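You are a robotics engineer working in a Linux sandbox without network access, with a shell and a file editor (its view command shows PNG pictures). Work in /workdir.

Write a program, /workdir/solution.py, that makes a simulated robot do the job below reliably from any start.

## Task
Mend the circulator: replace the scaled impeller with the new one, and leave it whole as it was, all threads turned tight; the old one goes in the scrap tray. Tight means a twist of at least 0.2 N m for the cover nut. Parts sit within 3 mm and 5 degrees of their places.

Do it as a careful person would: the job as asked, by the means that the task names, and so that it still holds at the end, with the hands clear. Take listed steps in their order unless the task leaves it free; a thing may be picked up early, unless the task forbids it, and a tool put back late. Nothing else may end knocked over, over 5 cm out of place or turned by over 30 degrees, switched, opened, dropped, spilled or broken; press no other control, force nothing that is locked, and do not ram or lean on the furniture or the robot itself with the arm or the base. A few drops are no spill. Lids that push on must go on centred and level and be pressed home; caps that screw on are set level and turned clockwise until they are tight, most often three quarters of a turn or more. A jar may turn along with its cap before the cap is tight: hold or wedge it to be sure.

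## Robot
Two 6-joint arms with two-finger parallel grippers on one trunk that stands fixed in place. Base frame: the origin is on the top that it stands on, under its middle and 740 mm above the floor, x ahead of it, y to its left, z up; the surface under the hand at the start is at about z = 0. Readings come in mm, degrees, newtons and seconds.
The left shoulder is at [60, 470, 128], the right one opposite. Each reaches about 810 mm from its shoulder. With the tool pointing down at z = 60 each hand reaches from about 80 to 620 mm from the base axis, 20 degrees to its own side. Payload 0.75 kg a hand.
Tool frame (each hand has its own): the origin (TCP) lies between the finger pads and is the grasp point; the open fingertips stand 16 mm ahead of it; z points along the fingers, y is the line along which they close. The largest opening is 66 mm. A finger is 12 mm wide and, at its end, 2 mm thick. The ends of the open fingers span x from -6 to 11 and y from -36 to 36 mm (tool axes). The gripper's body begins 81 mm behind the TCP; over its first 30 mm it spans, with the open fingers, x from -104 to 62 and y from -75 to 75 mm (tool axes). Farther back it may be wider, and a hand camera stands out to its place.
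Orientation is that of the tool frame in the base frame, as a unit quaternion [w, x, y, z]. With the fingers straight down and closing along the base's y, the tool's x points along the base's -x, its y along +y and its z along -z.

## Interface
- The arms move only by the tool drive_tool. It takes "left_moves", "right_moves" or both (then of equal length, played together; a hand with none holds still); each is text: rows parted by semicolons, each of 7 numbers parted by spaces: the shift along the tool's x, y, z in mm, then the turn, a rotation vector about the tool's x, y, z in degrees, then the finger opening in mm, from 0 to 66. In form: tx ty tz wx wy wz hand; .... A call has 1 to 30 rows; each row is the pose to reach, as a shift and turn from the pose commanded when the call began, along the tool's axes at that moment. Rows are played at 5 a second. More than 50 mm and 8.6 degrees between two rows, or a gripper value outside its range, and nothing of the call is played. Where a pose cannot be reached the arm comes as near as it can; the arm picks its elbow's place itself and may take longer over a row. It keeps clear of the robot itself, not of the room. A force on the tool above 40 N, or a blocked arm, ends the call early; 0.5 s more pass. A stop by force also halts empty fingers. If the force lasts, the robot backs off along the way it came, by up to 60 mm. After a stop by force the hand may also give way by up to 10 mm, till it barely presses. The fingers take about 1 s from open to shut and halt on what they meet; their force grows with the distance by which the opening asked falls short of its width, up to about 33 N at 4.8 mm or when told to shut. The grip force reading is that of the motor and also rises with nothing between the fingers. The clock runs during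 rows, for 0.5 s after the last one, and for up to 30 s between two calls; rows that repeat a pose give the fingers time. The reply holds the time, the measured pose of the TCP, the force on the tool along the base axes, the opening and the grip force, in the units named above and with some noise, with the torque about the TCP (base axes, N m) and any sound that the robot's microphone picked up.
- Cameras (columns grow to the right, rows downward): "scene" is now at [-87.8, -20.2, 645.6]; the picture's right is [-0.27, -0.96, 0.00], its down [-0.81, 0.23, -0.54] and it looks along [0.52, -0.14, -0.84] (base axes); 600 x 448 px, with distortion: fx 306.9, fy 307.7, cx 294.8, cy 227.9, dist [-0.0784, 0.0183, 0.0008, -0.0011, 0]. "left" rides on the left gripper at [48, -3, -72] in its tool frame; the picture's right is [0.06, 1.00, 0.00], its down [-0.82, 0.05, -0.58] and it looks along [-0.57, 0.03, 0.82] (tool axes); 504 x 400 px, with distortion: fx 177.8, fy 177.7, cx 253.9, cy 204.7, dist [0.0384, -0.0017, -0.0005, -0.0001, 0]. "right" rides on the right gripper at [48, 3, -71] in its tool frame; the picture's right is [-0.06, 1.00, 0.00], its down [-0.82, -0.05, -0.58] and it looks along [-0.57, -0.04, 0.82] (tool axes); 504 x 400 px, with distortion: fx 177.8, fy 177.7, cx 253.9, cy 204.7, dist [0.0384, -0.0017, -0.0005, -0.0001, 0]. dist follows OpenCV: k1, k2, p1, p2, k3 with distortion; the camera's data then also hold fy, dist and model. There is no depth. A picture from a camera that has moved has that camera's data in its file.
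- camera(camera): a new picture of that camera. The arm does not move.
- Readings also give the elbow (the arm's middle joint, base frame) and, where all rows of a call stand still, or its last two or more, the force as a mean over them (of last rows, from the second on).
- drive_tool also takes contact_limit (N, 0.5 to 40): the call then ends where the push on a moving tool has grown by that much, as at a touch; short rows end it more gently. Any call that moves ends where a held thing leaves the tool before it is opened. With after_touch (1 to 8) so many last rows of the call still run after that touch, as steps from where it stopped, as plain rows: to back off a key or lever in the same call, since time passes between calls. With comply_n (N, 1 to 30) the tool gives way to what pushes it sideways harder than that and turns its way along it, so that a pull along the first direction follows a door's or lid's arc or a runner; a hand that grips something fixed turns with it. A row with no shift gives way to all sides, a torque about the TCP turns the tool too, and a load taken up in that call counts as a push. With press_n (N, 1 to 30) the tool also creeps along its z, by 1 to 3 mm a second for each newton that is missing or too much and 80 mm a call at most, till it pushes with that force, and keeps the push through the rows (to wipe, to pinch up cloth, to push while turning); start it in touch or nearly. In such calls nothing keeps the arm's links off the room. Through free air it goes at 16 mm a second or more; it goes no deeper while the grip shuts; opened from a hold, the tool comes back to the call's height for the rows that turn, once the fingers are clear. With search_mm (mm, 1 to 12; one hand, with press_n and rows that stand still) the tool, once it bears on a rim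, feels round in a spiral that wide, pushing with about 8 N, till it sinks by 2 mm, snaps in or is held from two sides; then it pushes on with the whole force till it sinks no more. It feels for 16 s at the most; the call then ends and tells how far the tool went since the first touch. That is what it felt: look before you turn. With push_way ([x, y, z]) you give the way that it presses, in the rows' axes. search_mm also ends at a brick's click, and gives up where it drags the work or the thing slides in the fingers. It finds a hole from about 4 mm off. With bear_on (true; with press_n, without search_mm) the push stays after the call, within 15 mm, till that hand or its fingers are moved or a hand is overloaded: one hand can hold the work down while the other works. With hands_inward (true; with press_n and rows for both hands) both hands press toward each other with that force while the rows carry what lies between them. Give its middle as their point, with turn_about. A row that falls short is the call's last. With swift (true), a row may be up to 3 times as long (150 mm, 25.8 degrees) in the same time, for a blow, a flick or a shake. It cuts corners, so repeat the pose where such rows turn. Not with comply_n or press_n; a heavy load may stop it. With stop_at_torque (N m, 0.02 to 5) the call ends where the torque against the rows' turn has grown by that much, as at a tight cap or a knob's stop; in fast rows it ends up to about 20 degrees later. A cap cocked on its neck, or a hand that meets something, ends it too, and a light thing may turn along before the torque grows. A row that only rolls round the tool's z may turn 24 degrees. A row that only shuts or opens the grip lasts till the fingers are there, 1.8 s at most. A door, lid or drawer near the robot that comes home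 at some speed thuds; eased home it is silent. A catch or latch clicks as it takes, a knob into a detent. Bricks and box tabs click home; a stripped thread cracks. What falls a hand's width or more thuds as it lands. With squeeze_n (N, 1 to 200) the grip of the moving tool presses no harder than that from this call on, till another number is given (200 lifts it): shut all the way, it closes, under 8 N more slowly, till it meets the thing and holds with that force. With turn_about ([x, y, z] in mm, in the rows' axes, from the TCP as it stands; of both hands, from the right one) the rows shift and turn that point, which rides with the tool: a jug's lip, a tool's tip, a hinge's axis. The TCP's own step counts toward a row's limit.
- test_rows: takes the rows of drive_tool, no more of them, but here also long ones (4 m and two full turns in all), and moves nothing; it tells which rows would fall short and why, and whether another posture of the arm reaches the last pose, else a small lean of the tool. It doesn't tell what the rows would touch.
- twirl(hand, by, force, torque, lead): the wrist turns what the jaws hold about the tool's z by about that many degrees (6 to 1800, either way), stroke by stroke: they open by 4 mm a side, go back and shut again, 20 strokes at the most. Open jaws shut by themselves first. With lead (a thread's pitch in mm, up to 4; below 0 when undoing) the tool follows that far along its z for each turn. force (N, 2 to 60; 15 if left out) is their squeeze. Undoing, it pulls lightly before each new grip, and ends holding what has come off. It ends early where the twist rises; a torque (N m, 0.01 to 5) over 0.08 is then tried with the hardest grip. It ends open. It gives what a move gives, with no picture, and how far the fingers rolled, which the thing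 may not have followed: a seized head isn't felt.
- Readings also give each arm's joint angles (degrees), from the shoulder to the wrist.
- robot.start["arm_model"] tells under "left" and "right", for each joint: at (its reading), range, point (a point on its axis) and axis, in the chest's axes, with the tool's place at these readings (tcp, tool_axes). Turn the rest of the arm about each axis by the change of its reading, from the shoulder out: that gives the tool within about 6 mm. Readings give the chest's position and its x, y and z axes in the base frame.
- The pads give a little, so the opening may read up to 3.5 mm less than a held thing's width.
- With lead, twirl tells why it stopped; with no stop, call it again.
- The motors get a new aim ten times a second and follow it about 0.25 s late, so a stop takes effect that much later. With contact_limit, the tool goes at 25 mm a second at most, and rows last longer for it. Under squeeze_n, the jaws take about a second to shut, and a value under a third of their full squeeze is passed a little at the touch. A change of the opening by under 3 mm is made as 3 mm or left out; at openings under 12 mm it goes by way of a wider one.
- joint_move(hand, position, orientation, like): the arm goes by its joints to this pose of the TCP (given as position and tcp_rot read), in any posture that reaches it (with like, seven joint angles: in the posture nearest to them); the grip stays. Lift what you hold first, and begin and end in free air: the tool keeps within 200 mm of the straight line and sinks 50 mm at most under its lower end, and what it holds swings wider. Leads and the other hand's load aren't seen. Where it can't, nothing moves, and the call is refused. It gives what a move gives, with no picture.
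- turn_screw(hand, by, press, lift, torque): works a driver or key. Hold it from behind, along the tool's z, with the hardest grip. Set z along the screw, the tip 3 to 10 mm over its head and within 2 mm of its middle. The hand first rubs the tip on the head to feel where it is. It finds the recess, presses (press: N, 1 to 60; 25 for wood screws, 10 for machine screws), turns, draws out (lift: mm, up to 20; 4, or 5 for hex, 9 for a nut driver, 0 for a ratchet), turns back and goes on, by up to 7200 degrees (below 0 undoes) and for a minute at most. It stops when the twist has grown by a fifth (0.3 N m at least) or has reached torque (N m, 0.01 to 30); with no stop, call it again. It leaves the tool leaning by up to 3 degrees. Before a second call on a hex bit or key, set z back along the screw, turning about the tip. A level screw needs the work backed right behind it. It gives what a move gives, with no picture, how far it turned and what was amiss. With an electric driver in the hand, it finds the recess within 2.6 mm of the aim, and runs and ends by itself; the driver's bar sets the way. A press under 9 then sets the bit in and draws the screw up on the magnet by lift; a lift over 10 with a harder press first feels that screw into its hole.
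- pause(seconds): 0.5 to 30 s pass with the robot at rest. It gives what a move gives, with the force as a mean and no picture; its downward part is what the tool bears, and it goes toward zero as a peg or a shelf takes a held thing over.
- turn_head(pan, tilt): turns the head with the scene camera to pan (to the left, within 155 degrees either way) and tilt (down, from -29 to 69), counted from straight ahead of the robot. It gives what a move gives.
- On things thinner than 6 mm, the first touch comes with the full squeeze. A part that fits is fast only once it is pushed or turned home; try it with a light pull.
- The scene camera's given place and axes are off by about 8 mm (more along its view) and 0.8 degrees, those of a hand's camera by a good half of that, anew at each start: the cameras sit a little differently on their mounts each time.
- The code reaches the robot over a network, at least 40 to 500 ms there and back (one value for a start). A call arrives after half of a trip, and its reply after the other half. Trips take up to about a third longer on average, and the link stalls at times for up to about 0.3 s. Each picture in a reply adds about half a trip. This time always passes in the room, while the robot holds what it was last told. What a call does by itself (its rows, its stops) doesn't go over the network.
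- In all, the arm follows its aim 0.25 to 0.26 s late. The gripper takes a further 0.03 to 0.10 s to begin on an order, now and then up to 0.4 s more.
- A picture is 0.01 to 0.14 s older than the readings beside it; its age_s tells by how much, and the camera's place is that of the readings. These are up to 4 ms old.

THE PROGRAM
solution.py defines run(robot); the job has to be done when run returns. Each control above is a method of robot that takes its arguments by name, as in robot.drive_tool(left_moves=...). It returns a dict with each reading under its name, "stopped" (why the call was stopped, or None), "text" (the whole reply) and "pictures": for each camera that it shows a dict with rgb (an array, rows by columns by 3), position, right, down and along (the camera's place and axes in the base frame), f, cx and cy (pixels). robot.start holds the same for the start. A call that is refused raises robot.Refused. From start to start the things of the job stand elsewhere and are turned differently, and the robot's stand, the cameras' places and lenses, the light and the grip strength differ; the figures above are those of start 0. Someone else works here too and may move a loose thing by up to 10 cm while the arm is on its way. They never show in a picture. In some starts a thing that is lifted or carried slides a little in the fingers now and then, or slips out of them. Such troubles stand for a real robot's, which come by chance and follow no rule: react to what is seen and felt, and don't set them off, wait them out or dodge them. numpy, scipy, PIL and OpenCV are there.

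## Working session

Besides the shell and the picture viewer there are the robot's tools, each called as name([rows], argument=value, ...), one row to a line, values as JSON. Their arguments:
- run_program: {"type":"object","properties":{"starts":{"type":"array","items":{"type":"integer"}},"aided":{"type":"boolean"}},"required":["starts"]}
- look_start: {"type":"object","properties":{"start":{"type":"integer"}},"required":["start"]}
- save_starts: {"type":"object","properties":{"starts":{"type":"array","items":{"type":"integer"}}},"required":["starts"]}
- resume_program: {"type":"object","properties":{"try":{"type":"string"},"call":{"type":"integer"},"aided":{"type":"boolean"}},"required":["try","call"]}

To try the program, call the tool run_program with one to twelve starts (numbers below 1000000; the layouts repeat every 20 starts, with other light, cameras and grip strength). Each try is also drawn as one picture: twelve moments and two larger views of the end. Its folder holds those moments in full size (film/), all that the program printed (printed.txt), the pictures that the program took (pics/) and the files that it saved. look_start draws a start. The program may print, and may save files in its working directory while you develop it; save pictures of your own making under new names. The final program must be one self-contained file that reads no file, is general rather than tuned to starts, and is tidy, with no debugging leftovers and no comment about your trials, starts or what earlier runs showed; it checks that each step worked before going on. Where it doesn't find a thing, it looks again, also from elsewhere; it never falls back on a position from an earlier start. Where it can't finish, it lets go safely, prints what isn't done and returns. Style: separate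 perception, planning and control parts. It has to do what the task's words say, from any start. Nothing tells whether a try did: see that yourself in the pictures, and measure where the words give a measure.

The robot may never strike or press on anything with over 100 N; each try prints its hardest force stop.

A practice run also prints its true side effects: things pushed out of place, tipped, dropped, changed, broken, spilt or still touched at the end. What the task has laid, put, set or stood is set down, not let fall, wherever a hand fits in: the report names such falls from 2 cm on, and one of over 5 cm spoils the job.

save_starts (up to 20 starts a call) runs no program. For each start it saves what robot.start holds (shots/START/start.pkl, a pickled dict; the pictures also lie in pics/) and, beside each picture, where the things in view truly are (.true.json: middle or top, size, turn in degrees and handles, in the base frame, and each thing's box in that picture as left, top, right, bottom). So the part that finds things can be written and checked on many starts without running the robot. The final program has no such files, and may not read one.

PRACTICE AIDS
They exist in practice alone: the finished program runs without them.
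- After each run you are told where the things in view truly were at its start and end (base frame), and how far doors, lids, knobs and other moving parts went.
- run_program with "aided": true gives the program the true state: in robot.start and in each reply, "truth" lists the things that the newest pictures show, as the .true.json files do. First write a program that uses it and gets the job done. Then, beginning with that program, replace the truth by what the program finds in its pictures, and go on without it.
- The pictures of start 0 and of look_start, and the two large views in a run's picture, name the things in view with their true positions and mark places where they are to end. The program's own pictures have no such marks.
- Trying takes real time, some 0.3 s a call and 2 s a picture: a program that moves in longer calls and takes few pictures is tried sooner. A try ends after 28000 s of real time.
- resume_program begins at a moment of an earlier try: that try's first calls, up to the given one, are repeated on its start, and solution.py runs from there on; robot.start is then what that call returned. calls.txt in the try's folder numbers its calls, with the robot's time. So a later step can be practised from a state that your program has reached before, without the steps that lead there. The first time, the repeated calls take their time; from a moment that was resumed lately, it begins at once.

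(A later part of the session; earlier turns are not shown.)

```bash
cd /workdir; cat dev/p4*.py dev/p5*.py
```

```text
# ======================================================================================
# Planning: what each arm reaches, what stands in the way, where to go and to put things.
# Obstacles are columns: rows of x, y and the height of the top.
# ======================================================================================

MARGIN = 20.0


class Trouble(Exception):
    """A step that did not work."""


class Reach:
    """Where an arm can hold its tool straight down, and at which headings."""

    EASY, FULL, WRIST, NEAREST, ROLL = 592.0, 602.0, 213.0, 170.0, 165.0

    def __init__(self, shoulder):
        self.shoulder = shoulder

    def distance(self, xy):
        return norm(xy[:2] - self.shoulder[:2])

    def radius(self, z):
        return np.sqrt(self.EASY ** 2 - (z + self.WRIST - self.shoulder[2]) ** 2)

    def has(self, xy, z):
        return self.NEAREST < self.distance(xy) < self.radius(z)

    def ceiling(self, xy):
        return np.sqrt(max(self.FULL ** 2 - self.distance(xy) ** 2, 0)) + self.shoulder[2] - self.WRIST

    def nearest(self, xy, z):
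        distance = self.distance(xy)
        scale = np.clip(distance, self.NEAREST + 40, self.radius(z)) / distance
        return self.shoulder[:2] + (xy[:2] - self.shoulder[:2]) * scale

    def heading(self, xy):
        return np.degrees(np.arctan2(xy[1] - self.shoulder[1], xy[0] - self.shoulder[0]))

    def yaws(self, xy, step=5):
        return self.heading(xy) + np.arange(-self.ROLL, self.ROLL + 1, step)

    def unwrapped(self, xy, yaw):
        return self.heading(xy) + wrap(yaw - self.heading(xy))


def hand_boxes(opening, kind=None):
    """The hand and its load from below, as rows of least x, greatest x, half y, a radius to grow
    these by, and the underside's height over the TCP."""
    half = opening / 2
    boxes = [(-8, 12, half + 10, 0, -17), (-16, 17, half + 19, 0, 2), (-23, 28, half + 25, 0, 22),
             (-31, 31, 76, 0, 80), (-104, -30, 23, 0, 86), (30, 62, 10, 0, 70)]
    return np.array(boxes + ([(0, 0, 0, kind.radius, -kind.hang)] if kind else []), float)


def columns(points, top, T=np.eye(4)):
    return np.c_[points @ T[:2, :2].T + T[:2, 3], np.full(len(points), top + T[2, 3])]


POST = np.vstack([columns(ring(20, 26, step=4), 900), columns(ring(0, 55, step=5), 20)])
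PUMP_COLUMNS = np.vstack([
    columns(patch(56, 66, step=6), 8), columns(ring(0, 42, step=4), RIM_Z), columns(patch(11, 67, step=4), RIM_Z),
    columns(patch(12, 22, (-34, 0), 4), 55), columns(patch(30, 12, (50, -20), 4), RIM_Z),
    columns(mirrored(ring(0, 3, (0, STUD_Y), 3)), STUD_TOP), columns(ring(0, 3, step=3), SHAFT_TOP)])
TRAY_COLUMNS = columns(band(TRAY_HALF - 6, TRAY_HALF, 5), TRAY_RIM)


def gaps(obstacles, xy, yaw, boxes):
    """The level distance from each box to each obstacle near it, and the TCP height at which they touch."""
    obstacles = obstacles[np.abs(obstacles[:, :2] - xy[:2]).max(1) < 170]
    ahead, aside = ((obstacles[:, :2] - xy[:2]) @ rot([0, 0, yaw])[:2, :2]).T
    least, greatest, half, radius, underside = boxes.T[:, :, None]
    along = np.maximum(np.maximum(least + ahead, -ahead - greatest), 0)
    gap = np.hypot(along, np.maximum(np.abs(aside) - half, 0)) - radius
    return np.maximum(gap, 0), obstacles[:, 2] - underside


def clearance(obstacles, xy, z, yaw, boxes):
    gap, touch = gaps(obstacles, xy, yaw, boxes)
    return np.hypot(gap, np.maximum(z - touch, 0)).min(initial=99)


def best_yaw(obstacles, reach, xy, z, boxes, yaws=None):
    """The heading that leaves the hand most room, facing ahead where it is all the same."""
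    yaws = reach.yaws(xy) if yaws is None else yaws
    return max(yaws, key=lambda yaw: min(clearance(obstacles, xy, z, yaw, boxes), 35) - 0.01 * abs(yaw))


def matched_yaws(obstacles, reach, start, goal, z, boxes):
    """Headings at which to take a part at `start` so that there is room to put it down as `goal` lies."""
    xy, yaws = start[:2, 3], reach.yaws(goal[:2, 3])
    picks = np.array([reach.unwrapped(xy, yaw + yaw_of(start) - yaw_of(goal)) for yaw in yaws])
    room = np.array([clearance(obstacles, goal[:2, 3], z, yaw, boxes) for yaw in yaws])
    room[np.abs(picks - reach.heading(xy)) > reach.ROLL] = -1
    room[np.abs(yaws - reach.heading(goal[:2, 3])) > reach.ROLL - 20] = -1
    return picks[room >= min(room.max(), 25)]


def aligned_yaws(reach, xy, yaw):
    """The headings within an arm's reach at which the fingers close along the same line as at this one."""
    both = [reach.unwrapped(xy, yaw + half_turn) for half_turn in (0, 180)]
    return [yaw for yaw in both if abs(yaw - reach.heading(xy)) < reach.ROLL + 3]


def free_sweep(obstacles, reach, xy, z, boxes, widest=290):
    """The least and greatest heading of a long stroke that a hand can turn through."""
    yaws = reach.yaws(xy)
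    room = np.array([clearance(obstacles, xy, z, yaw, boxes) for yaw in yaws])
    for margin in (30, 22, 15, 8, -1):
        ends = np.flatnonzero(np.diff(np.r_[0, room > margin, 0])).reshape(-1, 2) - (0, 1)
        low, high = max(yaws[ends], key=lambda run: run[1] - run[0], default=(0, 0))
        if high - low >= 120:
            excess = max(high - low - widest, 0) / 2
            return low + excess, high - excess


def safe_height(obstacles, reach, point, boxes, squeeze):
    """The least height of the TCP at a waypoint. What is too tall to pass over is kept `squeeze` away."""
    gap, touch = gaps(obstacles, point, point[3], boxes)
    near = gap < np.where(touch + MARGIN > reach.ceiling(point), squeeze, MARGIN)
    return touch[near].max(initial=-99) + MARGIN


def plan_route(obstacles, reach, start, end, boxes):
    """Waypoints (x, y, z, yaw) from start to end that pass over or round the obstacles, no higher than needed."""
    share = np.linspace(0, 1, int(max(norm(end[:2] - start[:2]) / 10, abs(end[3] - start[3]) / 5)) + 3)[:, None]
    routes = []
    for squeeze in (MARGIN, 12, 4):
        for bulge in (0, 70, 140):
            for turning in (share, np.minimum(2 * share, 1), np.maximum(2 * share - 1, 0)):
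                way = start + np.c_[share, share, share, turning] * (end - start)
                way[:, 0] += bulge * np.sin(np.pi * share[:, 0])
                headings = np.array([reach.heading(point) for point in way])
                way[:, 3] = headings + np.clip(way[:, 3] - headings, -reach.ROLL, reach.ROLL)
                floor = np.array([safe_height(obstacles, reach, point, boxes, squeeze) for point in way])
                floor = np.max([floor, np.r_[-99, floor[:-1]], np.r_[floor[1:], -99], way[:, 2]], 0)
                way[:, 2] = np.minimum(np.maximum.accumulate(floor), np.maximum.accumulate(floor[::-1])[::-1])
                ceiling = np.array([reach.ceiling(p) for p in way])
                beyond = max((way[:, 2] - ceiling).max(), 0) + max(reach.NEAREST - min(map(reach.distance, way)), 0)
                routes.append((20 * beyond + way[:, 2].max() + 0.5 * bulge - 10 * squeeze, beyond, way))
        _, beyond, way = min(routes, key=lambda route: route[0])
        if beyond == 0:
            break
    if beyond > 15:
        raise Trouble("no free way for the arm")
    return np.vstack([start, way, end])


class Part:
    """A loose part. `place` is its last known pose; `where` is "pump", "table", "tray", "hand" or "lost".
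    `kind` is how it was last seen, one of the `kinds` that it is looked for as."""

    def __init__(self, name, kind, where, seat_y=0.0):
        self.name, self.kind, self.where, self.seat_y = name, kind, where, seat_y
        self.kinds, self.place, self.tight, self.missed = [kind], None, kind is NUT, []

    def miss(self):
        """Notes that the part could not be had at its last place."""
        self.where = "lost"
        self.missed.append(self.place[:2, 3])

    def seat(self, pump):
        return pump @ pose((0, self.seat_y, self.kind.seat))

    def columns(self):
        if self.kind is not COVER:
            return columns(ring(0, self.kind.radius, step=4), self.kind.height, self.place)
        return np.vstack([columns(ring(0, 42, step=6), 8, self.place), columns(patch(11, 67, step=5), 8, self.place),
                          columns(ring(0, 14, step=4), COVER.height, self.place)])


class Bench:
    """Where the things are, and which of the table is bare."""

    def __init__(self):
        self.nuts = [Part("cover nut", NUT, "pump", side * STUD_Y) for side in (1, -1)]
        self.cover = Part("cover", COVER, "pump")
        self.old = Part("scaled impeller", OLD_IMPELLER, "pump")
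        self.new = Part("new impeller", NEW_IMPELLER, "lost")
        self.parts = [*self.nuts, self.cover, self.old, self.new]
        self.pump = self.tray = None
        self.fixed, self.spots, self.room = POST, np.zeros((0, 2)), np.zeros(0)

    def steps(self):
        """The job, as parts and where each goes."""
        first, second = self.nuts
        return [(first, "table"), (second, "table"), (self.cover, "table"), (self.old, "tray"),
                (self.new, "pump"), (self.cover, "pump"), (first, "pump"), (second, "pump")]

    def set_pump(self, pump):
        self.pump = pump
        for part in self.parts:
            if part.where == "pump":
                part.place = part.seat(pump)

    def lay(self, part, place):
        """Notes that a part stands over this place of the table, in the tray if that is there."""
        in_tray = self.tray is not None and self.over_tray(place[:2, 3], 10)
        part.where, part.place = ("tray", shifted(place, UP * TRAY_FLOOR)) if in_tray else ("table", place)

    def map_table(self, plan):
        """Whatever is neither table nor a known thing is taken to rise steeply from its outer outline."""
        table, seen = plan.stuff("table", 0)
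        cells = np.c_[plan.xy.reshape(-1, 2), np.zeros(table.size)]
        back = inverse(self.pump)
        local = apply(back, cells)
        pump = WHOLE_PUMP.blocks(apply(back, plan.camera[:3, 3]), local, margin=14)
        pump |= (np.abs(local[:, :2]) < (68, 78)).all(1)
        loose = np.zeros(table.size, bool)
        if self.tray is not None:
            loose |= (np.abs(apply(inverse(self.tray), cells)[:, :2]) < TRAY_HALF + 30).all(1)
        if self.new.place is not None:
            loose |= np.linalg.norm(cells - self.new.place[:3, 3], axis=1) < 45
        foreign = (table < 0.25) & seen & ~(pump | loose).reshape(table.shape)
        foreign = cv2.morphologyEx(foreign.astype(np.uint8), cv2.MORPH_OPEN, np.ones((4, 4), np.uint8))
        _, patches, sizes, _ = cv2.connectedComponentsWithStats(1 - foreign)
        foreign[sizes[patches, cv2.CC_STAT_AREA] < (90 / plan.CELL) ** 2] = 1
        tops = np.minimum(20 + 3 * plan.CELL * cv2.distanceTransform(foreign, cv2.DIST_L2, 3), 280)
        tops[np.linalg.norm(plan.xy, axis=-1) < 70] = 20
        self.fixed = np.vstack([POST, np.dstack([plan.xy, tops])[::3, ::3][foreign[::3, ::3] > 0]])
        bare = seen & (foreign == 0) & ~pump.reshape(table.shape)
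        room = plan.CELL * cv2.distanceTransform(np.pad(bare, 1).astype(np.uint8), cv2.DIST_L2, 3)[1:-1, 1:-1]
        self.spots, self.room = plan.xy[::5, ::5].reshape(-1, 2), room[::5, ::5].ravel()

    def obstacles(self, but=None, pump=True):
        """All that the hands keep clear of, but for one part, and if asked but for the pump. A small
        unknown thing at the part's place is the part itself."""
        found = [self.fixed]
        if but is not None:
            distance = np.linalg.norm(self.fixed[:, :2] - but.place[:2, 3], axis=1) - but.kind.radius
            if self.fixed[distance < 40, 2].max(initial=0) < 125:
                found = [self.fixed[distance > 15]]
        if pump:
            found.append(columns(PUMP_COLUMNS[:, :2], PUMP_COLUMNS[:, 2], self.pump))
        if self.tray is not None:
            found.append(columns(TRAY_COLUMNS[:, :2], TRAY_RIM, self.tray))
        for part in self.parts:
            if part is not but and (part.where in ("table", "tray") or pump and part.where == "pump"):
                found.append(part.columns())
        return np.vstack(found)

    def free_spot(self, part, reaches, near):
        """A bare place for a part, within all these reaches and as near to a point as can be."""
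        kind, obstacles = part.kind, self.obstacles(but=part)
        boxes = hand_boxes(kind.opening, kind)
        order = np.argsort(np.linalg.norm(self.spots - near[:2], axis=1))
        for margin in (32, 22, 12):
            for xy in self.spots[order][self.room[order] > kind.radius + margin]:
                if self.tray is not None and self.over_tray(xy, -kind.radius):
                    continue
                if all(reach.has(xy, kind.grip + 3 * margin) and reach.distance(xy) > 230
                       and any(clearance(obstacles, xy, kind.grip, yaw, boxes) > margin for yaw in reach.yaws(xy, 30))
                       for reach in reaches):
                    return xy
        raise Trouble(f"no free place for the {part.name}")

    def over_tray(self, xy, inset):
        return bool((np.abs((xy[:2] - self.tray[:2, 3]) @ self.tray[:2, :2]) < TRAY_HALF - inset).all())


# ======================================================================================
# Control: the link to the robot and the moves of one hand. "True" poses are the readings
# corrected by what the hand's camera last saw of the pump.
# ======================================================================================

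class Dropped(Trouble):
    """What the hand held has left the fingers."""


class Link:
    """The robot's calls, with the newest readings kept."""

    def __init__(self, robot):
        self.robot, self.readings = robot, robot.start

    def call(self, name, **arguments):
        try:
            reply = getattr(self.robot, name)(**arguments)
        except self.robot.Refused as refusal:
            raise Trouble(f"the robot refused a call: {refusal}") from refusal
        if "left_position" in reply:
            self.readings = reply
        return reply

    def picture(self, camera):
        return View(self.call("camera", camera=camera)["pictures"][camera])


class Chain:
    """An arm's six turning joints, from the robot's own model."""

    def __init__(self, start, side):
        model = start["arm_model"][side]
        chest = pose(start["chest position"], np.array(start["chest axes"]).T)
        self.live = [i for i, (low, high) in enumerate(model["range"]) if high > low]
        self.zero = np.array(model["at"])[self.live]
        self.points = apply(chest, np.array(model["point"])[self.live])
        axes = np.array(model["axis"])[self.live] @ chest[:3, :3].T
        self.axes = axes / np.linalg.norm(axes, axis=1, keepdims=True)
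        self.tcp = apply(chest, model["tcp"])

    def jacobian(self, angles):
        """The tool's shift and turn for a degree of each joint."""
        M, points, axes = np.eye(4), [], []
        for point, axis, angle in zip(self.points, self.axes, angles - self.zero):
            points.append(apply(M, point))
            axes.append(M[:3, :3] @ axis)
            M = M @ turned(np.eye(4), axis * angle, point)
        return np.vstack([np.radians(np.cross(axes, apply(M, self.tcp) - points)).T, np.array(axes).T])


def rows_through(poses, pace, turn_pace=8.0):
    """Evenly paced poses along a chain of poses, without its first."""
    steps = [difference(b, a) for a, b in zip(poses, poses[1:])]
    ends = np.cumsum([max(norm(step[:3]) / pace, norm(step[3:]) / turn_pace, 1e-6) for step in steps])
    rows = []
    for at in np.linspace(0, ends[-1], int(np.ceil(ends[-1])) + 1)[1:]:
        i = min(np.searchsorted(ends, at), len(steps) - 1)
        step = steps[i] * np.interp(at, [ends[i - 1] if i else 0, ends[i]], [0, 1])
        rows.append(pose(poses[i][:3, 3] + step[:3], rot(step[3:]) @ poses[i][:3, :3]))
    return rows


class Hand:
    # How far, in degrees, a joint's aim may change either way before friction lets it follow.
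    DEAD_BAND = np.array([0.25, 0.7, 0.4, 0.2, 0.15, 0.3])

    def __init__(self, link, side):
        self.link, self.side = link, side
        self.chain = Chain(link.robot.start, side)
        self.reach = Reach(self.chain.points[1])
        self.command, self.opening = self.read, min(self.width, 66.0)
        self.band = np.array([-self.DEAD_BAND, self.DEAD_BAND])
        self.shift, self.twist, self.placed = np.zeros(3), np.eye(3), False
        self.mount = inverse(View(link.robot.start["pictures"][side]).pose) @ self.read
        self.load, self.hold, self.frictions = None, None, []

    def reading(self, name):
        return self.link.readings[f"{self.side}_{name}"]

    @property
    def read(self):
        w, x, y, z = self.reading("tcp_rot")
        return pose(self.reading("position"), Rotation.from_quat([x, y, z, w]).as_matrix())

    @property
    def true(self):
        read = self.read
        return pose(read[:3, 3] + self.shift, self.twist @ read[:3, :3])

    @property
    def yaw(self):
        return self.reach.unwrapped(self.true[:2, 3], yaw_of(self.true))

    @property
    def camera(self):
        return self.true @ inverse(self.mount)

    @property
    def width(self):
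        return self.reading("width")

    @property
    def emptied(self):
        return self.width < self.load.kind.width - 4

    @property
    def angles(self):
        return np.array(self.reading("joint angles"))[self.chain.live]

    @property
    def lead(self):
        """How far each joint's aim lies ahead of its reading."""
        return np.linalg.solve(self.chain.jacobian(self.angles), difference(self.command, self.read))

    def learn(self, true):
        read, true = self.read, rigid(true)
        self.shift, self.twist, self.placed = true[:3, 3] - read[:3, 3], true[:3, :3] @ read[:3, :3].T, True

    def view(self):
        view = self.link.picture(self.side)
        hide_fingers(view, self.mount, self.width)
        return view

    def play(self, poses, **options):
        """Drives through poses as the robot reads them, and tells why that stopped early, if it did."""
        for first in range(0, len(poses), 30):
            steps = [inverse(self.command) @ T for T in poses[first:first + 30]]
            rows = [" ".join(f"{v:.2f}" for v in (*T[:3, 3], *rot_vector(T[:3, :3]), self.opening)) for T in steps]
            lead = inverse(self.read) @ self.command
            reply = self.link.call("drive_tool", **{f"{self.side}_moves": "; ".join(rows)}, **options)
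            stopped = reply["stopped"]
            self.command = self.read if stopped else rigid(self.command @ steps[-1])
            if not stopped and "out of reach" in reply["text"]:
                stopped, self.command = "a pose was out of its reach", rigid(self.read @ lead)
            if self.load and self.emptied:
                raise Dropped(f"the {self.load.name} slipped out of the fingers")
            if stopped:
                return stopped

    def grip(self, opening):
        self.opening = opening
        self.play([self.command])

    def roll(self, angle, pace=23.5, **options):
        """Turns the hand about its own axis; a positive angle is clockwise from above."""
        count = int(abs(angle) / pace) + 1
        poses = [self.command @ upright((0, 0, 0), angle * i / count) for i in range(1, count + 1)]
        return self.play(poses + 2 * poses[-1:], **options)

    def go(self, path, pace=30.0):
        """Moves freely through true poses; it ends some millimetres off the last."""
        aims = [pose(T[:3, 3] - self.shift, self.twist.T @ T[:3, :3]) for T in path]
        rows = [self.command] + rows_through([self.command] + aims, pace)
        stopped = self.play(rows[1:] + rows[-1:])
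        if stopped:
            raise Trouble(f"the {self.side} arm was stopped: {stopped}")
        if norm(difference(self.read, rows[-1])[:3]) > 25:
            self.command = self.read
            raise Trouble(f"the {self.side} hand did not arrive")
        last_move = np.linalg.solve(self.chain.jacobian(self.angles), difference(rows[-1], rows[-2]))
        middle = self.lead - np.clip(last_move / 0.5, -1, 1) * self.DEAD_BAND
        self.band = np.array([middle - self.DEAD_BAND, middle + self.DEAD_BAND])

    def steer(self, true):
        """One short step to a pose; each joint that has to move is led across its dead band."""
        J, before, dead = self.chain.jacobian(self.angles), self.read, self.DEAD_BAND
        wanted = np.linalg.solve(J, difference(true, self.true))
        low, high = self.band
        idle = np.clip(self.lead, 0.8 * low + 0.2 * high, 0.2 * low + 0.8 * high)
        step = J @ np.where(np.abs(wanted) < 0.06, idle, wanted + np.where(wanted > 0, high, low))
        aim = pose(before[:3, 3] + step[:3], rot(step[3:]) @ before[:3, :3])
        stopped = self.play(rows_through([self.command, aim], 10) + [aim])
        if stopped:
            raise Trouble(f"the {self.side} arm was stopped: {stopped}")
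        moved, lead = np.linalg.solve(J, difference(self.read, before)), self.lead
        high = np.where((moved > 0.12) & (wanted > 0), lead, np.maximum(high, lead))
        low = np.where((moved < -0.12) & (wanted < 0), lead, np.minimum(low, lead))
        low = np.where(wanted > 0, np.clip(low, high - 3 * dead, high - dead), low)
        high = np.where(wanted < 0, np.clip(high, low + dead, low + 3 * dead), high)
        self.band = np.array([low, high])

    def settle(self, true, within=0.7, steps=6):
        for _ in range(steps):
            off = difference(true, self.true)
            if norm(off[:2]) < within and abs(off[2]) < 2 * within and np.abs(off[3:]).max() < within:
                break
            self.steer(true)

    def slide(self, true, step=4.0, push=6.0):
        """Straight up or down to a pose in short steps; False where something holds the tool back."""
        way = np.sign(true[2, 3] - self.true[2, 3])
        friction, band = 4.0, self.band
        for _ in range(40):
            before = self.true[2, 3]
            left = way * (true[2, 3] - before)
            if left < 1:
                return True
            self.steer(shifted(true, -way * UP * max(left - step, 0)))
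            against = -way * self.reading("wrist_force")[2]
            if way * (self.true[2, 3] - before) > 0.6 * min(left, step):
                friction, band = max(against, 2.0), self.band
            elif against > friction + push:
                break
        self.band = band
        self.steer(self.true)
        return False

    def keep_above(self, z):
        """Lifts the hand where it has sagged below a height."""
        if self.true[2, 3] < z - 2.5:
            self.slide(shifted(self.true, UP * (z + 0.5 - self.true[2, 3])))
```

```bash
cd /workdir; sed -n 1,320p dev/p6*.py
```

```text
# ======================================================================================
# The job: looking, taking and putting parts, and the order of the steps.
# ======================================================================================

LOOK_HEIGHT = 200.0
TABLE_MIDDLE, TABLE_HALF = (300, 0), (350, 540)
HEAD_POSES = [(0, 62), (-25, 60), (25, 60), (0, 48), (0, 69)]
LEAST_TWIST, AMPLE_TWIST = 0.25, 0.34
ATTEMPTS = 8
PROBES = [(0, 0), (0, 0), (1.3, 0), (-1.3, 0), (0, 1.3), (0, -1.3), (1.8, 1.8), (-1.8, -1.8), (1.8, -1.8), (-1.8, 1.8)]


class Job:
    def __init__(self, robot):
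        self.link, self.bench = Link(robot), Bench()
        self.hands = [Hand(self.link, side) for side in ("left", "right")]
        self.busy = None
        self.scene_shift = np.zeros(3)
        self.steps = self.bench.steps()

    # ---- moving about -------------------------------------------------------------------

    def boxes(self, hand):
        return hand_boxes(hand.width, hand.load.kind) if hand.load else hand_boxes(hand.opening)

    def travel(self, hand, xy, z, yaw=None):
        """Takes a hand to a place over whatever is in the way, after sending the other one home."""
        if self.busy not in (None, hand):
            self.go_home(self.busy)
        self.busy = hand
        obstacles, boxes = self.bench.obstacles(), self.boxes(hand)
        yaw = best_yaw(obstacles, hand.reach, xy, z, boxes) if yaw is None else yaw
        route = plan_route(obstacles, hand.reach, np.r_[hand.true[:3, 3], hand.yaw], np.r_[xy[:2], z, yaw], boxes)
        hand.go([pointing_down(p[:3], p[3]) for p in route[1:]], 20 if hand.load else 30)

    def home(self, hand):
        return hand.reach.shoulder[:2] * (1, 0.94) + (190, 0)

    def go_home(self, hand):
        self.travel(hand, self.home(hand), 330, 0)
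        self.busy = hand if hand.load else None

    def hover_over(self, hand, xy, z=LOOK_HEIGHT):
        self.travel(hand, hand.reach.nearest(xy[:2], z), z)

    def able(self, xy, z):
        """The hands that reach a place, the nearer one first."""
        hands = sorted(self.hands, key=lambda hand: hand.reach.distance(xy))
        return [hand for hand in hands if hand.reach.has(xy, z)] or hands[:1]

    # ---- looking ------------------------------------------------------------------------

    def prepare(self):
        """Finds where each camera sits on its hand, and clears the head's view."""
        for hand in self.hands:
            first = View(self.link.robot.start["pictures"][hand.side])
            fits = [find_mount(first, hand.width, hand.mount)]
            way, lowest = np.linspace(hand.true[:2, 3], self.home(hand), 12), hand.true[2, 3]
            hand.go([pointing_down((*xy, min(max(hand.reach.ceiling(xy), lowest), 340)), 0) for xy in way])
            hand.grip(66)
            fits.append(find_mount(self.link.picture(hand.side), hand.width, hand.mount))
            best = max(fits, key=lambda fit: fit.score)
            if best.score < 0.5:
                raise Trouble(f"the {hand.side} camera does not show its fingers")
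            hand.mount = best.T

    def scene_plan(self, view=None):
        view = view or self.link.picture("scene")
        return Plan(view, shifted(view.pose, self.scene_shift), TABLE_MIDDLE, TABLE_HALF)

    def scene_plans(self):
        """Plans of the table from the head in each of its poses."""
        for pan, tilt in HEAD_POSES:
            self.link.call("turn_head", pan=pan, tilt=tilt)
            yield self.scene_plan()

    def survey(self):
        """Takes stock of the table, from another pose of the head where that fails."""
        for plan in self.scene_plans():
            try:
                return self.take_stock(plan)
            except Trouble as trouble:
                print(f"Trying again: {trouble}.")
                self.withdraw()
        raise Trouble("the circulator was not found")

    def take_stock(self, plan):
        """Finds the pump and maps the table; a hand's look at the pump corrects the head's picture."""
        pump = find_pump(plan)
        if pump is None:
            raise Trouble("the head does not see the circulator")
        self.bench.set_pump(pump)
        self.note_loose(plan)
        self.bench.map_table(plan)
        hand = self.able(pump[:2, 3], LOOK_HEIGHT)[0]
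        self.visit_pump(hand)
        self.scene_shift = -hand.shift * (1, 1, 0)
        hand.learn(shifted(hand.true, self.scene_shift))
        self.bench.set_pump(shifted(pump, self.scene_shift))
        plan = self.scene_plan(plan.view)
        self.note_loose(plan)
        self.bench.map_table(plan)

    def spot(self, plan, part, least, radius=140, but=()):
        """A part, or the tray if the part is None, in a plan and within a radius of its last place."""
        bench = self.bench
        taken = [(bench.pump[:2, 3], 45), *((xy, 25) for xy in but)]
        if part is None:
            score, place = plan.spot(TRAY_SIGNS, TRAY_YAWS, taken, bench.tray, radius)[0]
            return place if score > least else None
        taken += [(other.place[:2, 3], 25) for other in bench.parts
                  if other is not part and other.where in ("table", "tray")]
        for kind in part.kinds:
            score, place = find_part(plan, kind, taken, part.place, radius)
            if score > least:
                part.kind = kind
                return place

    def note_loose(self, plan):
        """Updates the places of the loose things that the plan shows clearly."""
        tray = self.spot(plan, None, 0.85)
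        self.bench.tray = self.bench.tray if tray is None else tray
        for part in self.bench.parts:
            if part.where in ("table", "lost"):
                place = self.spot(plan, part, 0.4 if part.place is None else 0.62)
                if place is not None:
                    self.bench.lay(part, place)

    def search(self, part, least, but=()):
        """Looks for a part, or for the tray, from the head in its several poses."""
        if self.busy:
            self.go_home(self.busy)
        for plan in self.scene_plans():
            place = self.spot(plan, part, least, np.inf, but)
            if place is not None:
                self.link.call("turn_head", pan=HEAD_POSES[0][0], tilt=HEAD_POSES[0][1])
                return place

    def search_tray(self):
        for least in (0.85, 0.7):
            place = self.search(None, least)
            if place is not None:
                return place
        raise Trouble("the scrap tray was not found")

    def search_round(self, part, xy, offsets, radius=np.inf, but=()):
        """Looks for a part from a hand at several places round a point."""
        for there in xy + np.array(offsets):
            able = self.able(there, LOOK_HEIGHT)
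            hand = self.busy if self.busy in able else able[0]
            hand.grip(66)
            self.hover_over(hand, there)
            place = self.spot(self.close_plan(hand, there), part, 0.52, radius, but)
            if place is not None:
                return place

    def visit_pump(self, hand):
        """Learns where a hand truly is from a look at the pump, trying several viewpoints."""
        for offset in ((0, 0), (-25, 30), (-25, -30), (25, 0)):
            self.hover_over(hand, self.bench.pump[:2, 3] + offset)
            if self.sight_pump(hand):
                return
        raise Trouble(f"the {hand.side} camera does not make out the pump")

    def sight_load(self, hand, view):
        """Measures how an upright load sits in the fingers."""
        if hand.load.kind is not TIPPED:
            fit = fit_held(view, hand.load.kind, hand.mount @ hand.hold)
            hand.hold = inverse(hand.mount) @ fit.T if fit.score > 0.45 else hand.hold

    def sight_pump(self, hand, view=None):
        """Learns where a hand truly is from the pump in its picture, and tells whether that worked."""
        view, pump = view or hand.view(), self.bench.pump
        prior, load = inverse(hand.camera) @ pump, []
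        parts = [(part.kind.model, inverse(pump) @ part.place) for part in self.bench.parts if part.where == "pump"]
        if hand.load:
            self.sight_load(hand, view)
            load = [(hand.load.kind.model, hand.mount @ hand.hold)]
        fit = fit_pump(view, prior, parts, load) if hand.placed else Fit(prior)
        if not shows_pump(fit):
            fit = search_pump(view, prior, parts, load, 0 if hand.placed else 60)
        if shows_pump(fit):
            hand.learn(pump @ inverse(fit.T) @ hand.mount)
        return shows_pump(fit)

    def sight_part(self, hand, part, radius=12):
        """Measures a part that should lie near its last place."""
        score, place = fit_lying(self.close_plan(hand, part.place[:2, 3]), part.kind, part.place, radius)
        if score > 0.45:
            part.place = place
        return score > 0.45

    def close_plan(self, hand, xy):
        view = hand.view()
        if hand.load:
            self.sight_load(hand, view)
            hide_part(view, hand.load.kind, hand.mount @ hand.hold)
        return Plan(view, hand.camera, xy[:2], (210, 210))

    def find_in_pump(self, hand, part):
        """Whether a part stands on its shaft or studs, and if so how high."""
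        seat, view = part.seat(self.bench.pump), hand.view()
        if not self.sight_pump(hand, view):
            return False
        back = inverse(hand.camera)
        low, high = (fit_standing(view, part.kind, back @ shifted(seat, UP * rise), 6) for rise in (0, 6))
        fit = high if high.score > low.score + 0.04 else low
        place = hand.camera @ fit.T
        if fit.score < 0.5 or norm(place[:2, 3] - seat[:2, 3]) > 3:
            return False
        part.where, part.place = "pump", place
        return True

    def find_on_pump(self, hand, part):
        """Whether an impeller lies in or on the pump; it may lean, so its hub is to be gripped a little higher."""
        self.visit_pump(hand)
        fit = fit_fallen(hand.view(), part.kinds[-1], inverse(hand.camera) @ self.bench.pump)
        if fit.score < 0.6 or fit.share("bore") < 0.6:
            return False
        hub = apply(hand.camera @ fit.T, UP * 20)
        part.where, part.kind, part.place = "pump", part.kinds[-1], upright(hub - UP * 16.5)
        return True

    def fell_on_pump(self, part):
        """Whether a part that was lost near the pump lies in or on it."""
        xy = part.place[:2, 3]
        hand, from_seat = self.busy or self.able(xy, LOOK_HEIGHT)[0], norm(xy - part.seat(self.bench.pump)[:2, 3])
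        hand.grip(66)
        if part in (self.bench.old, self.bench.new):
            return from_seat < 110 and self.find_on_pump(hand, part)
        if from_seat < 20:
            self.hover_over(hand, xy, part.kind.pin + 50)
        return from_seat < 20 and self.find_in_pump(hand, part)

    def searches(self, part):
        """What is found near a part's last place, from the head, all round the pump, and on a lenient last look."""
        if part.place is not None:
            yield self.search_round(part, part.place[:2, 3], [(-40, 0), (0, 0), (40, 0)], 140)
        yield self.search(part, 0.62)
        sides = [(-110, 0), (20, 110), (110, 0), (20, -110)]
        yield self.search_round(part, self.bench.pump[:2, 3], sides, but=part.missed)
        yield self.search(part, 0.4, part.missed)

    def locate(self, part):
        """Finds a lost part."""
        if part is self.bench.old:
            part.kinds = [TIPPED, OLD_IMPELLER]
        if part.place is None or not self.fell_on_pump(part):
            place = next((place for place in self.searches(part) if place is not None), None)
            if place is None:
                raise Trouble(f"the {part.name} was not found")
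            self.bench.lay(part, place)

    # ---- taking -------------------------------------------------------------------------

    def close_on(self, hand, part):
        hand.grip(0)
        if abs(hand.width - part.kind.width) > 3.5:
            hand.grip(part.kind.opening)
            raise Trouble(f"the fingers did not close on the {part.name}")

    def take_up(self, hand, part, place):
        """Notes that the shut fingers now carry a part that stood at a place."""
        hold = inverse(hand.true) @ place
        hand.load, hand.hold = part, shifted(hold, (0, -hold[1, 3], 0))
        part.where, part.missed = "hand", []

    def reach_into_pump(self, hand, part, yaw):
        """Brings the open fingers round a part that sits in the pump."""
        kind = part.kind
        hand.grip(kind.opening)
        grasp = pointing_down(part.place[:3, 3] + UP * kind.grip, yaw)
        above = shifted(grasp, UP * (kind.height - kind.grip + 30))
        self.travel(hand, above[:2, 3], above[2, 3], yaw)
        if not self.sight_pump(hand):
            self.visit_pump(hand)
            self.travel(hand, above[:2, 3], above[2, 3], yaw)
        hand.settle(above, 1.5)
        if not hand.slide(grasp, 8):
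            raise Trouble(f"the fingers met something over the {part.name}")
        hand.settle(grasp, 1.0, 3)

    def lift_out(self, hand, part):
        """Draws the held part straight off its shaft or studs."""
        clear = part.kind.pin + part.kind.hang - hand.true[2, 3]
        if not hand.slide(shifted(hand.true, UP * clear), 6, 10):
            self.let_go(hand, "pump")
            raise Trouble(f"the {part.name} does not come off")

    def take_from_pump(self, hand, part):
        obstacles, xy = self.bench.obstacles(pump=False), part.place[:2, 3]
        yaw = best_yaw(obstacles, hand.reach, xy, part.kind.seat + part.kind.grip, hand_boxes(part.kind.opening))
        try:
            self.reach_into_pump(hand, part, yaw)
            self.close_on(hand, part)
        except Trouble:
            part.miss()
            raise
        self.take_up(hand, part, part.place)
        self.lift_out(hand, part)

    def sweep_for(self, hand, nut):
        return free_sweep(self.bench.obstacles(pump=False), hand.reach, nut.seat(self.bench.pump)[:2, 3],
                          NUT.seat + NUT.grip, hand_boxes(NUT.opening))

    def regrip(self, hand, nut, yaw):
        """Turns the open hand to a heading round the nut, clear of the cover, and shuts it there."""
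        grasp = pointing_down(nut.place[:3, 3] + UP * NUT.grip, yaw)
        hand.keep_above(grasp[2, 3])
        stopped = hand.roll(hand.yaw - yaw)
        if stopped or norm(hand.true[:2, 3] - grasp[:2, 3]) > 9:
            raise Trouble("the open fingers caught on the pump")
        hand.frictions.append(abs(hand.reading("moment")[2]))
        hand.settle(grasp, 1.2, 3)
        hand.keep_above(grasp[2, 3])
        self.close_on(hand, nut)

    def follow_thread(self, nut, angle):
        """Notes a clockwise turn of a nut on its stud; tells how many degrees it is now from its seat."""
        height = np.clip(nut.place[2, 3] - NUT.seat - THREAD_PITCH * angle / 360, 0, THREAD_LENGTH)
```

```bash
cd /workdir; sed -n 321,640p dev/p6*.py; cat dev/r14.py dev/r12.py
```

```text
        nut.place = shifted(nut.seat(self.bench.pump), UP * height)
        return 360 * height / THREAD_PITCH

    def unscrew(self, hand, nut):
        """Turns a nut anticlockwise, stroke by stroke, until a light pull lifts it."""
        low, high = self.sweep_for(hand, nut)
        self.reach_into_pump(hand, nut, low)
        nut.tight = False
        for _ in range(int(2 * THREAD_ANGLE / (high - low))):
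            self.regrip(hand, nut, low)
            hand.roll(low - high)
            if self.follow_thread(nut, low - high) > THREAD_ANGLE - 70:
                hold = inverse(hand.true) @ upright(nut.place[:3, 3], hand.yaw)
                if hand.slide(shifted(hand.true, UP * 6), 4):
                    self.take_up(hand, nut, hand.true @ hold)
                    return self.lift_out(hand, nut)
            hand.grip(NUT.opening)
        raise Trouble("a cover nut does not come off")

    def take_from_table(self, hand, part):
        """Finds the part afresh on the way down; False where it now lies beyond this hand's reach."""
        bench = self.bench
        hand.grip(part.kind.opening)
        self.hover_over(hand, part.place[:2, 3])
        place = self.spot(self.close_plan(hand, part.place[:2, 3]), part, 0.48)
        if place is not None:
            bench.lay(part, place)
        kind, place, xy, yaws = part.kind, part.place, part.place[:2, 3], None
        if hand.opening != kind.opening:
            hand.grip(kind.opening)
        if not hand.reach.has(xy, kind.grip + 20) and hand is not self.able(xy, kind.grip + 20)[0]:
            return False
        if kind is COVER:
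            yaws = matched_yaws(bench.obstacles(part, pump=False), hand.reach, place, part.seat(bench.pump),
                                kind.seat + kind.grip, hand_boxes(kind.opening))
        elif kind is TIPPED:
            yaws = aligned_yaws(hand.reach, xy, yaw_of(place))
        yaw = best_yaw(bench.obstacles(part), hand.reach, xy, kind.grip, self.boxes(hand), yaws)
        if clearance(bench.obstacles(part), xy, kind.grip, yaw, self.boxes(hand)) < 2:
            part.miss()
            raise Trouble(f"there is no room for the fingers round the {part.name}")
        self.travel(hand, xy, place[2, 3] + kind.height + 37, yaw)
        if not self.sight_part(hand, part, radius=20):
            part.miss()
            raise Trouble(f"the {part.name} is not seen under the fingers")
        grasp = pointing_down(part.place[:3, 3] + UP * kind.grip, yaw)
        hand.settle(shifted(grasp, UP * (hand.true[2, 3] - grasp[2, 3])), 2.0, 3)
        if not hand.slide(grasp, 8):
            raise Trouble(f"the fingers met something over the {part.name}")
        hand.settle(grasp, 1.0, 3)
        self.close_on(hand, part)
        self.take_up(hand, part, part.place)
        hand.slide(shifted(hand.true, UP * 14), 8, 10)
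        return True

    # ---- putting ------------------------------------------------------------------------

    def let_go(self, hand, where):
        part, hand.load = hand.load, None
        part.where, part.place = where, hand.true @ hand.hold
        hand.grip(part.kind.opening)

    def draw_back(self, hand, part):
        hand.slide(shifted(hand.true, UP * (part.place[2, 3] + part.kind.height + 30 - hand.true[2, 3])), 10, 10)

    def carrying(self, hand, position, yaw):
        """The hand's pose, at about this heading, that holds its load upright at a position."""
        return upright(position, yaw + yaw_of(pose(rotation=FINGERS_DOWN) @ hand.hold)) @ inverse(hand.hold)

    def set_down(self, hand, xy, z, where):
        """Lowers the load until the surface at about z bears it, and lets go."""
        part = hand.load
        boxes = hand_boxes(part.kind.opening, part.kind)
        yaw = best_yaw(self.bench.obstacles(), hand.reach, xy, z + part.kind.grip, boxes)
        self.travel(hand, xy, z + part.kind.hang + 12, yaw)
        self.sight_load(hand, hand.view())
        hand.slide(self.carrying(hand, (*xy, z - 14), yaw))
        if (hand.true @ hand.hold)[2, 3] > z + 9:
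            raise Trouble(f"something lies where the {part.name} was to be set down")
        self.let_go(hand, where)
        self.draw_back(hand, part)
        if not self.sight_part(hand, part):
            part.where = "lost"
            raise Trouble(f"the {part.name} is not seen where it was set down")

    def park(self, hand, hands, near):
        self.note_loose(self.scene_plan())
        self.set_down(hand, self.bench.free_spot(hand.load, [h.reach for h in hands], near), 0, "table")

    def hover_over_tray(self, hand):
        """Finds the tray afresh under the hand; False where it now lies beyond this hand's reach."""
        bench = self.bench
        for _ in range(4):
            last = bench.tray[:2, 3]
            if hand not in self.able(last, 60):
                return False
            self.hover_over(hand, last, 160)
            tray = self.spot(self.close_plan(hand, last), None, 0.72)
            bench.tray = self.search_tray() if tray is None else tray
            if norm(bench.tray[:2, 3] - last) < 20:
                return True
        raise Trouble("the scrap tray's place is not clear")

    def scrap(self, hand):
        """Sets the load down in the tray, and tells whether it is then seen to lie within it."""
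        part, bench = hand.load, self.bench
        if not self.hover_over_tray(hand):
            return False
        self.set_down(hand, bench.tray[:2, 3], TRAY_FLOOR, "tray")
        self.hover_over_tray(hand)
        part.where = "tray" if bench.over_tray(part.place[:2, 3], 20) else "lost"
        return part.where == "tray"

    def insert(self, hand):
        """Lowers the load over its shaft or studs, feeling round where it catches on a tip."""
        part, bench = hand.load, self.bench
        kind, seat = part.kind, part.seat(bench.pump)
        yaws = hand.reach.yaws(seat[:2, 3])
        if kind is COVER:
            askew = yaw_of(seat) - yaw_of(pose(rotation=FINGERS_DOWN) @ hand.hold)
            yaws = aligned_yaws(hand.reach, seat[:2, 3], askew)[:1]
        yaw = best_yaw(bench.obstacles(pump=False), hand.reach, seat[:2, 3], kind.seat + kind.grip,
                       self.boxes(hand), yaws)
        rests = kind.seat + (THREAD_LENGTH if kind is NUT else 0)

        def aim(offset, z):
            position = (*(seat[:2, 3] + offset), z)
            if kind is COVER:
                heading = yaw_of(hand.true @ hand.hold)
                return upright(position, heading + wrap(yaw_of(seat) - heading, 180)) @ inverse(hand.hold)
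            return self.carrying(hand, position, yaw)

        self.travel(hand, seat[:2, 3], kind.pin + kind.hang + 8, yaw)
        for offset in PROBES:
            for z in (kind.pin + 10, kind.pin + 4):
                if not self.sight_pump(hand):
                    raise Trouble("the pump is not seen under the hand")
                if abs(wrap(yaw_of(aim(offset, z)) - hand.yaw)) > 20:
                    raise Trouble(f"the {part.name} has turned in the fingers")
                hand.settle(aim(offset, z), 1.5 if z > kind.pin + 5 else 0.5)
            hand.slide(aim(offset, rests - 8), 3.5)
            if (hand.true @ hand.hold)[2, 3] < rests + 3:
                self.let_go(hand, "pump")
                part.place = shifted(seat, UP * (rests - kind.seat))
                return
            hand.slide(aim(offset, kind.pin + 8), 6, 10)
        raise Trouble(f"the {part.name} does not go on")

    def screw_on(self, hand, nut):
        """Turns a nut on its stud clockwise, stroke by stroke and slowly near its seat, until it is tight."""
        low, high = self.sweep_for(hand, nut)
        for _ in range(int(2 * THREAD_ANGLE / (high - low))):
            self.regrip(hand, nut, high)
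            quick = min(self.follow_thread(nut, 0) - 60, high - low)
            stopped = quick > 20 and hand.roll(quick, stop_at_torque=0.2)
            if not stopped and hand.yaw - low > 10:
                stopped = hand.roll(hand.yaw - low, 8, stop_at_torque=0.15)
            self.follow_thread(nut, high - hand.yaw)
            print('stroke',high-hand.yaw,bool(stopped),hand.reading('moment'),hand.true[:3,3],hand.reading('grip_force'),[x['yaw'] for x in truth(self.link.readings,'cover nut')]) #DBG
            hand.grip(NUT.opening)
            if stopped and self.tighten(hand, nut, high):
                return
        raise Trouble("a cover nut does not get tight")

    def tighten(self, hand, nut, yaw):
        """Turns a nut on in small steps and measures the twist; the fingers open while it is on."""
        self.regrip(hand, nut, yaw)
        friction, twists = np.median(hand.frictions), [0.0]
        while len(twists) < 25 and twists[-1] < AMPLE_TWIST:
            hand.roll(2.5)
            twists.append(hand.reading("moment")[2] - friction)
            print('twist',round(friction,2),round(twists[-1],2),round(hand.yaw,1),hand.true[:3,3],[x['yaw'] for x in truth(self.link.readings,'cover nut')]) #DBG
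        hand.grip(NUT.opening)
        nut.tight = twists[-1] >= AMPLE_TWIST or sum(twist > LEAST_TWIST for twist in twists) >= 2
        return nut.tight

    def check_seated(self, hand, part):
        """Measures from above that a part sits in its place."""
        seat = part.seat(self.bench.pump)
        if not self.find_in_pump(hand, part):
            part.where = "lost"
            raise Trouble(f"the {part.name} is not seen in the pump")
        off = difference(part.place, seat)
        askew = abs(wrap(yaw_of(part.place) - yaw_of(seat), 180)) if part.kind is COVER else 0
        if norm(off[:2]) > 2.5 or abs(off[2]) > 3 or norm(off[3:5]) > 4 or askew > 4:
            raise Trouble(f"the {part.name} does not sit in its place")
        part.place = seat

    # ---- the steps ----------------------------------------------------------------------

    def take(self, hand, part):
        if not hand.placed:
            self.visit_pump(hand)
        if part.where != "pump":
            self.take_from_table(hand, part)
        elif part.kind is NUT:
            self.unscrew(hand, part)
        else:
            self.take_from_pump(hand, part)

    def stage(self, part, goal):
        """Takes a part to its goal and tells whether it is there. Where no arm reaches both the part
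        and its goal, it is set down between them for the other arm."""
        if part.where == "lost":
            self.locate(part)
        bench, kind = self.bench, part.kind
        if goal == "tray" and bench.tray is None:
            bench.tray = self.search_tray()
        if part.where == goal == "table":
            return True
        if part.where == goal == "tray" and any(bench.over_tray(xy, 0) for xy in part.missed):
            return True
        target = (bench.tray if goal == "tray" else part.seat(bench.pump))[:2, 3]
        putters = self.able(target, 60 if goal == "tray" else kind.pin + kind.hang + 8)
        if part.where == goal and kind is NUT and not part.tight:
            hand = putters[0]
            self.reach_into_pump(hand, part, self.sweep_for(hand, part)[1])
        else:
            if part.where != "hand":
                height = kind.pin + kind.grip + 10 if part.where == "pump" else kind.grip + 35
                takers = self.able(part.place[:2, 3], height)
                self.take(next((hand for hand in putters if hand in takers), takers[0]), part)
            hand = self.busy
            if not hand.load:
                return False
            if goal == "table" or hand not in putters:
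                here = hand.true[:2, 3]
                self.park(hand, [hand, putters[0]], here if goal == "table" else (here + target) / 2)
                return goal == "table"
            if goal == "tray":
                return self.scrap(hand)
            self.insert(hand)
        if kind is NUT:
            self.screw_on(hand, part)
        self.draw_back(hand, part)
        self.check_seated(hand, part)
        return True

    def recover(self):
        """Frees the working hand after a step that went wrong: empty fingers open, and it rises."""
        hand = self.busy
        if hand is None:
            return
        if hand.load and hand.emptied:
            self.let_go(hand, "lost")
        if not hand.load:
            hand.grip(max(hand.opening, min(hand.width + 16, 66)))
        height = min(hand.true[2, 3] + 40, max(hand.reach.ceiling(hand.true[:2, 3]), hand.true[2, 3]))
        hand.slide(shifted(hand.true, UP * (height - hand.true[2, 3])), 10, 10)

    def bring(self, part, goal):
        upset = False
        for _ in range(ATTEMPTS):
            try:
                if upset:
                    self.recover()
                upset = False
                if self.stage(part, goal):
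                    return
            except Trouble as trouble:
                print(f"Trying again: {trouble}.")
                upset = True
        raise Trouble(f"the {part.name} did not get to the {goal}")

    def mend(self):
        self.prepare()
        self.survey()
        self.bench.nuts.sort(key=lambda nut: self.able(nut.place[:2, 3], 160)[0] is not self.busy)
        self.steps = self.bench.steps()
        while self.steps:
            self.bring(*self.steps[0])
            del self.steps[0]

    def withdraw(self):
        """Sets down what is still held and takes the working hand away."""
        for _ in range(3):
            try:
                self.recover()
                if self.busy and self.busy.load:
                    self.park(self.busy, [self.busy], self.busy.true[:2, 3])
                if self.busy:
                    self.go_home(self.busy)
                return
            except Trouble as trouble:
                print(f"Trying again to withdraw: {trouble}.")


def run(robot):
    job = Job(robot)
    try:
        job.mend()
    except Trouble as trouble:
        print(f"Gave up: {trouble}.")
    job.withdraw()
    for part, goal in job.steps:
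        print(f"Not done: bringing the {part.name} to the {goal}.")
    if not job.steps:
        print("Done: the new impeller is in, the nuts are tight and the old impeller is in the scrap tray.")
import sys; sys.path.insert(0,'/workdir/dev')
from util import *
load('p0_geom','p1_view','p2_models','p3_find','p4_plan','p5_ctl','p6_job')
ims=[]
def pic(path):
    j=json.load(open(path+'.json')); j['rgb']=cv2.imread(path+'.png')[:,:,::-1]; return j
for d in ('015_start41711','016_start52308','015_start41906','019_start73202'):
  P=pic(sorted(glob.glob(f'/workdir/runs/{d}/pics/*scene.png'))[1][:-4]); raw=P['rgb'].astype(float); v=View(P)
  px=v.project(apply(inverse(v.pose),np.pad(patch(150,250,(150,0),10),((0,0),(0,1))))); px=px[v.shows(px)].astype(int); g=np.median(raw[px[:,1],px[:,0],1])
  ref=None
  for G in (g,245,260,280):
    P['rgb']=np.clip(raw*G/g,0,255).astype(np.uint8); v=View(P); plan=Plan(v,v.pose,TABLE_MIDDLE,TABLE_HALF); b=Bench(); pump=find_pump(plan)
    im=v.rgb[:,:,::-1].copy()
    if pump is None: print(d,G,'no pump')
    else:
        b.set_pump(pump); ts,b.tray=plan.spot(TRAY_SIGNS,TRAY_YAWS)[0]; ns,b.new.place=find_part(plan,NEW_IMPELLER,[(b.pump[:2,3],45)],None,np.inf); b.map_table(plan)
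        print(d,G,plan.table,pump[:2,3].round(),round(yaw_of(pump)),'tray',round(ts,2),'new',round(ns,2),b.new.place is not None and b.new.place[:2,3].round())
        for p in b.fixed:
            u=v.project(apply(inverse(v.pose),(p[0],p[1],0))).astype(int); cv2.circle(im,tuple(map(int,u)),1,(0,0,255) if p[2]>125 else (0,200,0),-1)
    ims.append(cv2.resize(im[40:400],(330,198),interpolation=cv2.INTER_AREA))
cv2.imwrite('/workdir/tmp/m.png',np.vstack([np.hstack(ims[i:i+4]) for i in range(0,16,4)]))
import sys; sys.path.insert(0,'/workdir/dev')
from util import *
load('p0_geom','p1_view','p2_models','p3_find','p4_plan','p5_ctl','p6_job')
ims=[]
def pic(path):
    j=json.load(open(path+'.json')); j['rgb']=cv2.imread(path+'.png')[:,:,::-1]; return j
for d in sorted(glob.glob('/workdir/runs/01[56]_*'),key=lambda d:int(d.split('start')[1])%20):
    v=View(pic(sorted(glob.glob(d+'/pics/*scene.png'))[1][:-4])); plan=Plan(v,v.pose,TABLE_MIDDLE,TABLE_HALF); b=Bench(); b.set_pump(find_pump(plan))
    b.tray=plan.spot(TRAY_SIGNS,TRAY_YAWS)[0][1]; b.new.place=find_part(plan,NEW_IMPELLER,[(b.pump[:2,3],45)],None,np.inf)[1]; b.map_table(plan)
    im=v.rgb[:,:,::-1].copy()
    for p in b.fixed:
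        u=v.project(apply(inverse(v.pose),(p[0],p[1],0))).astype(int); cv2.circle(im,tuple(map(int,u)),1,(0,0,255) if p[2]>125 else (0,255,0),-1)
    ims.append(cv2.putText(cv2.resize(im[40:400],(330,198),interpolation=cv2.INTER_AREA),str(int(d.split('start')[1])%20),(5,190),0,0.6,(0,255,255),2))
cv2.imwrite('/workdir/tmp/m.png',np.vstack([np.hstack(ims[i:i+4]) for i in range(0,20,4)]))
```

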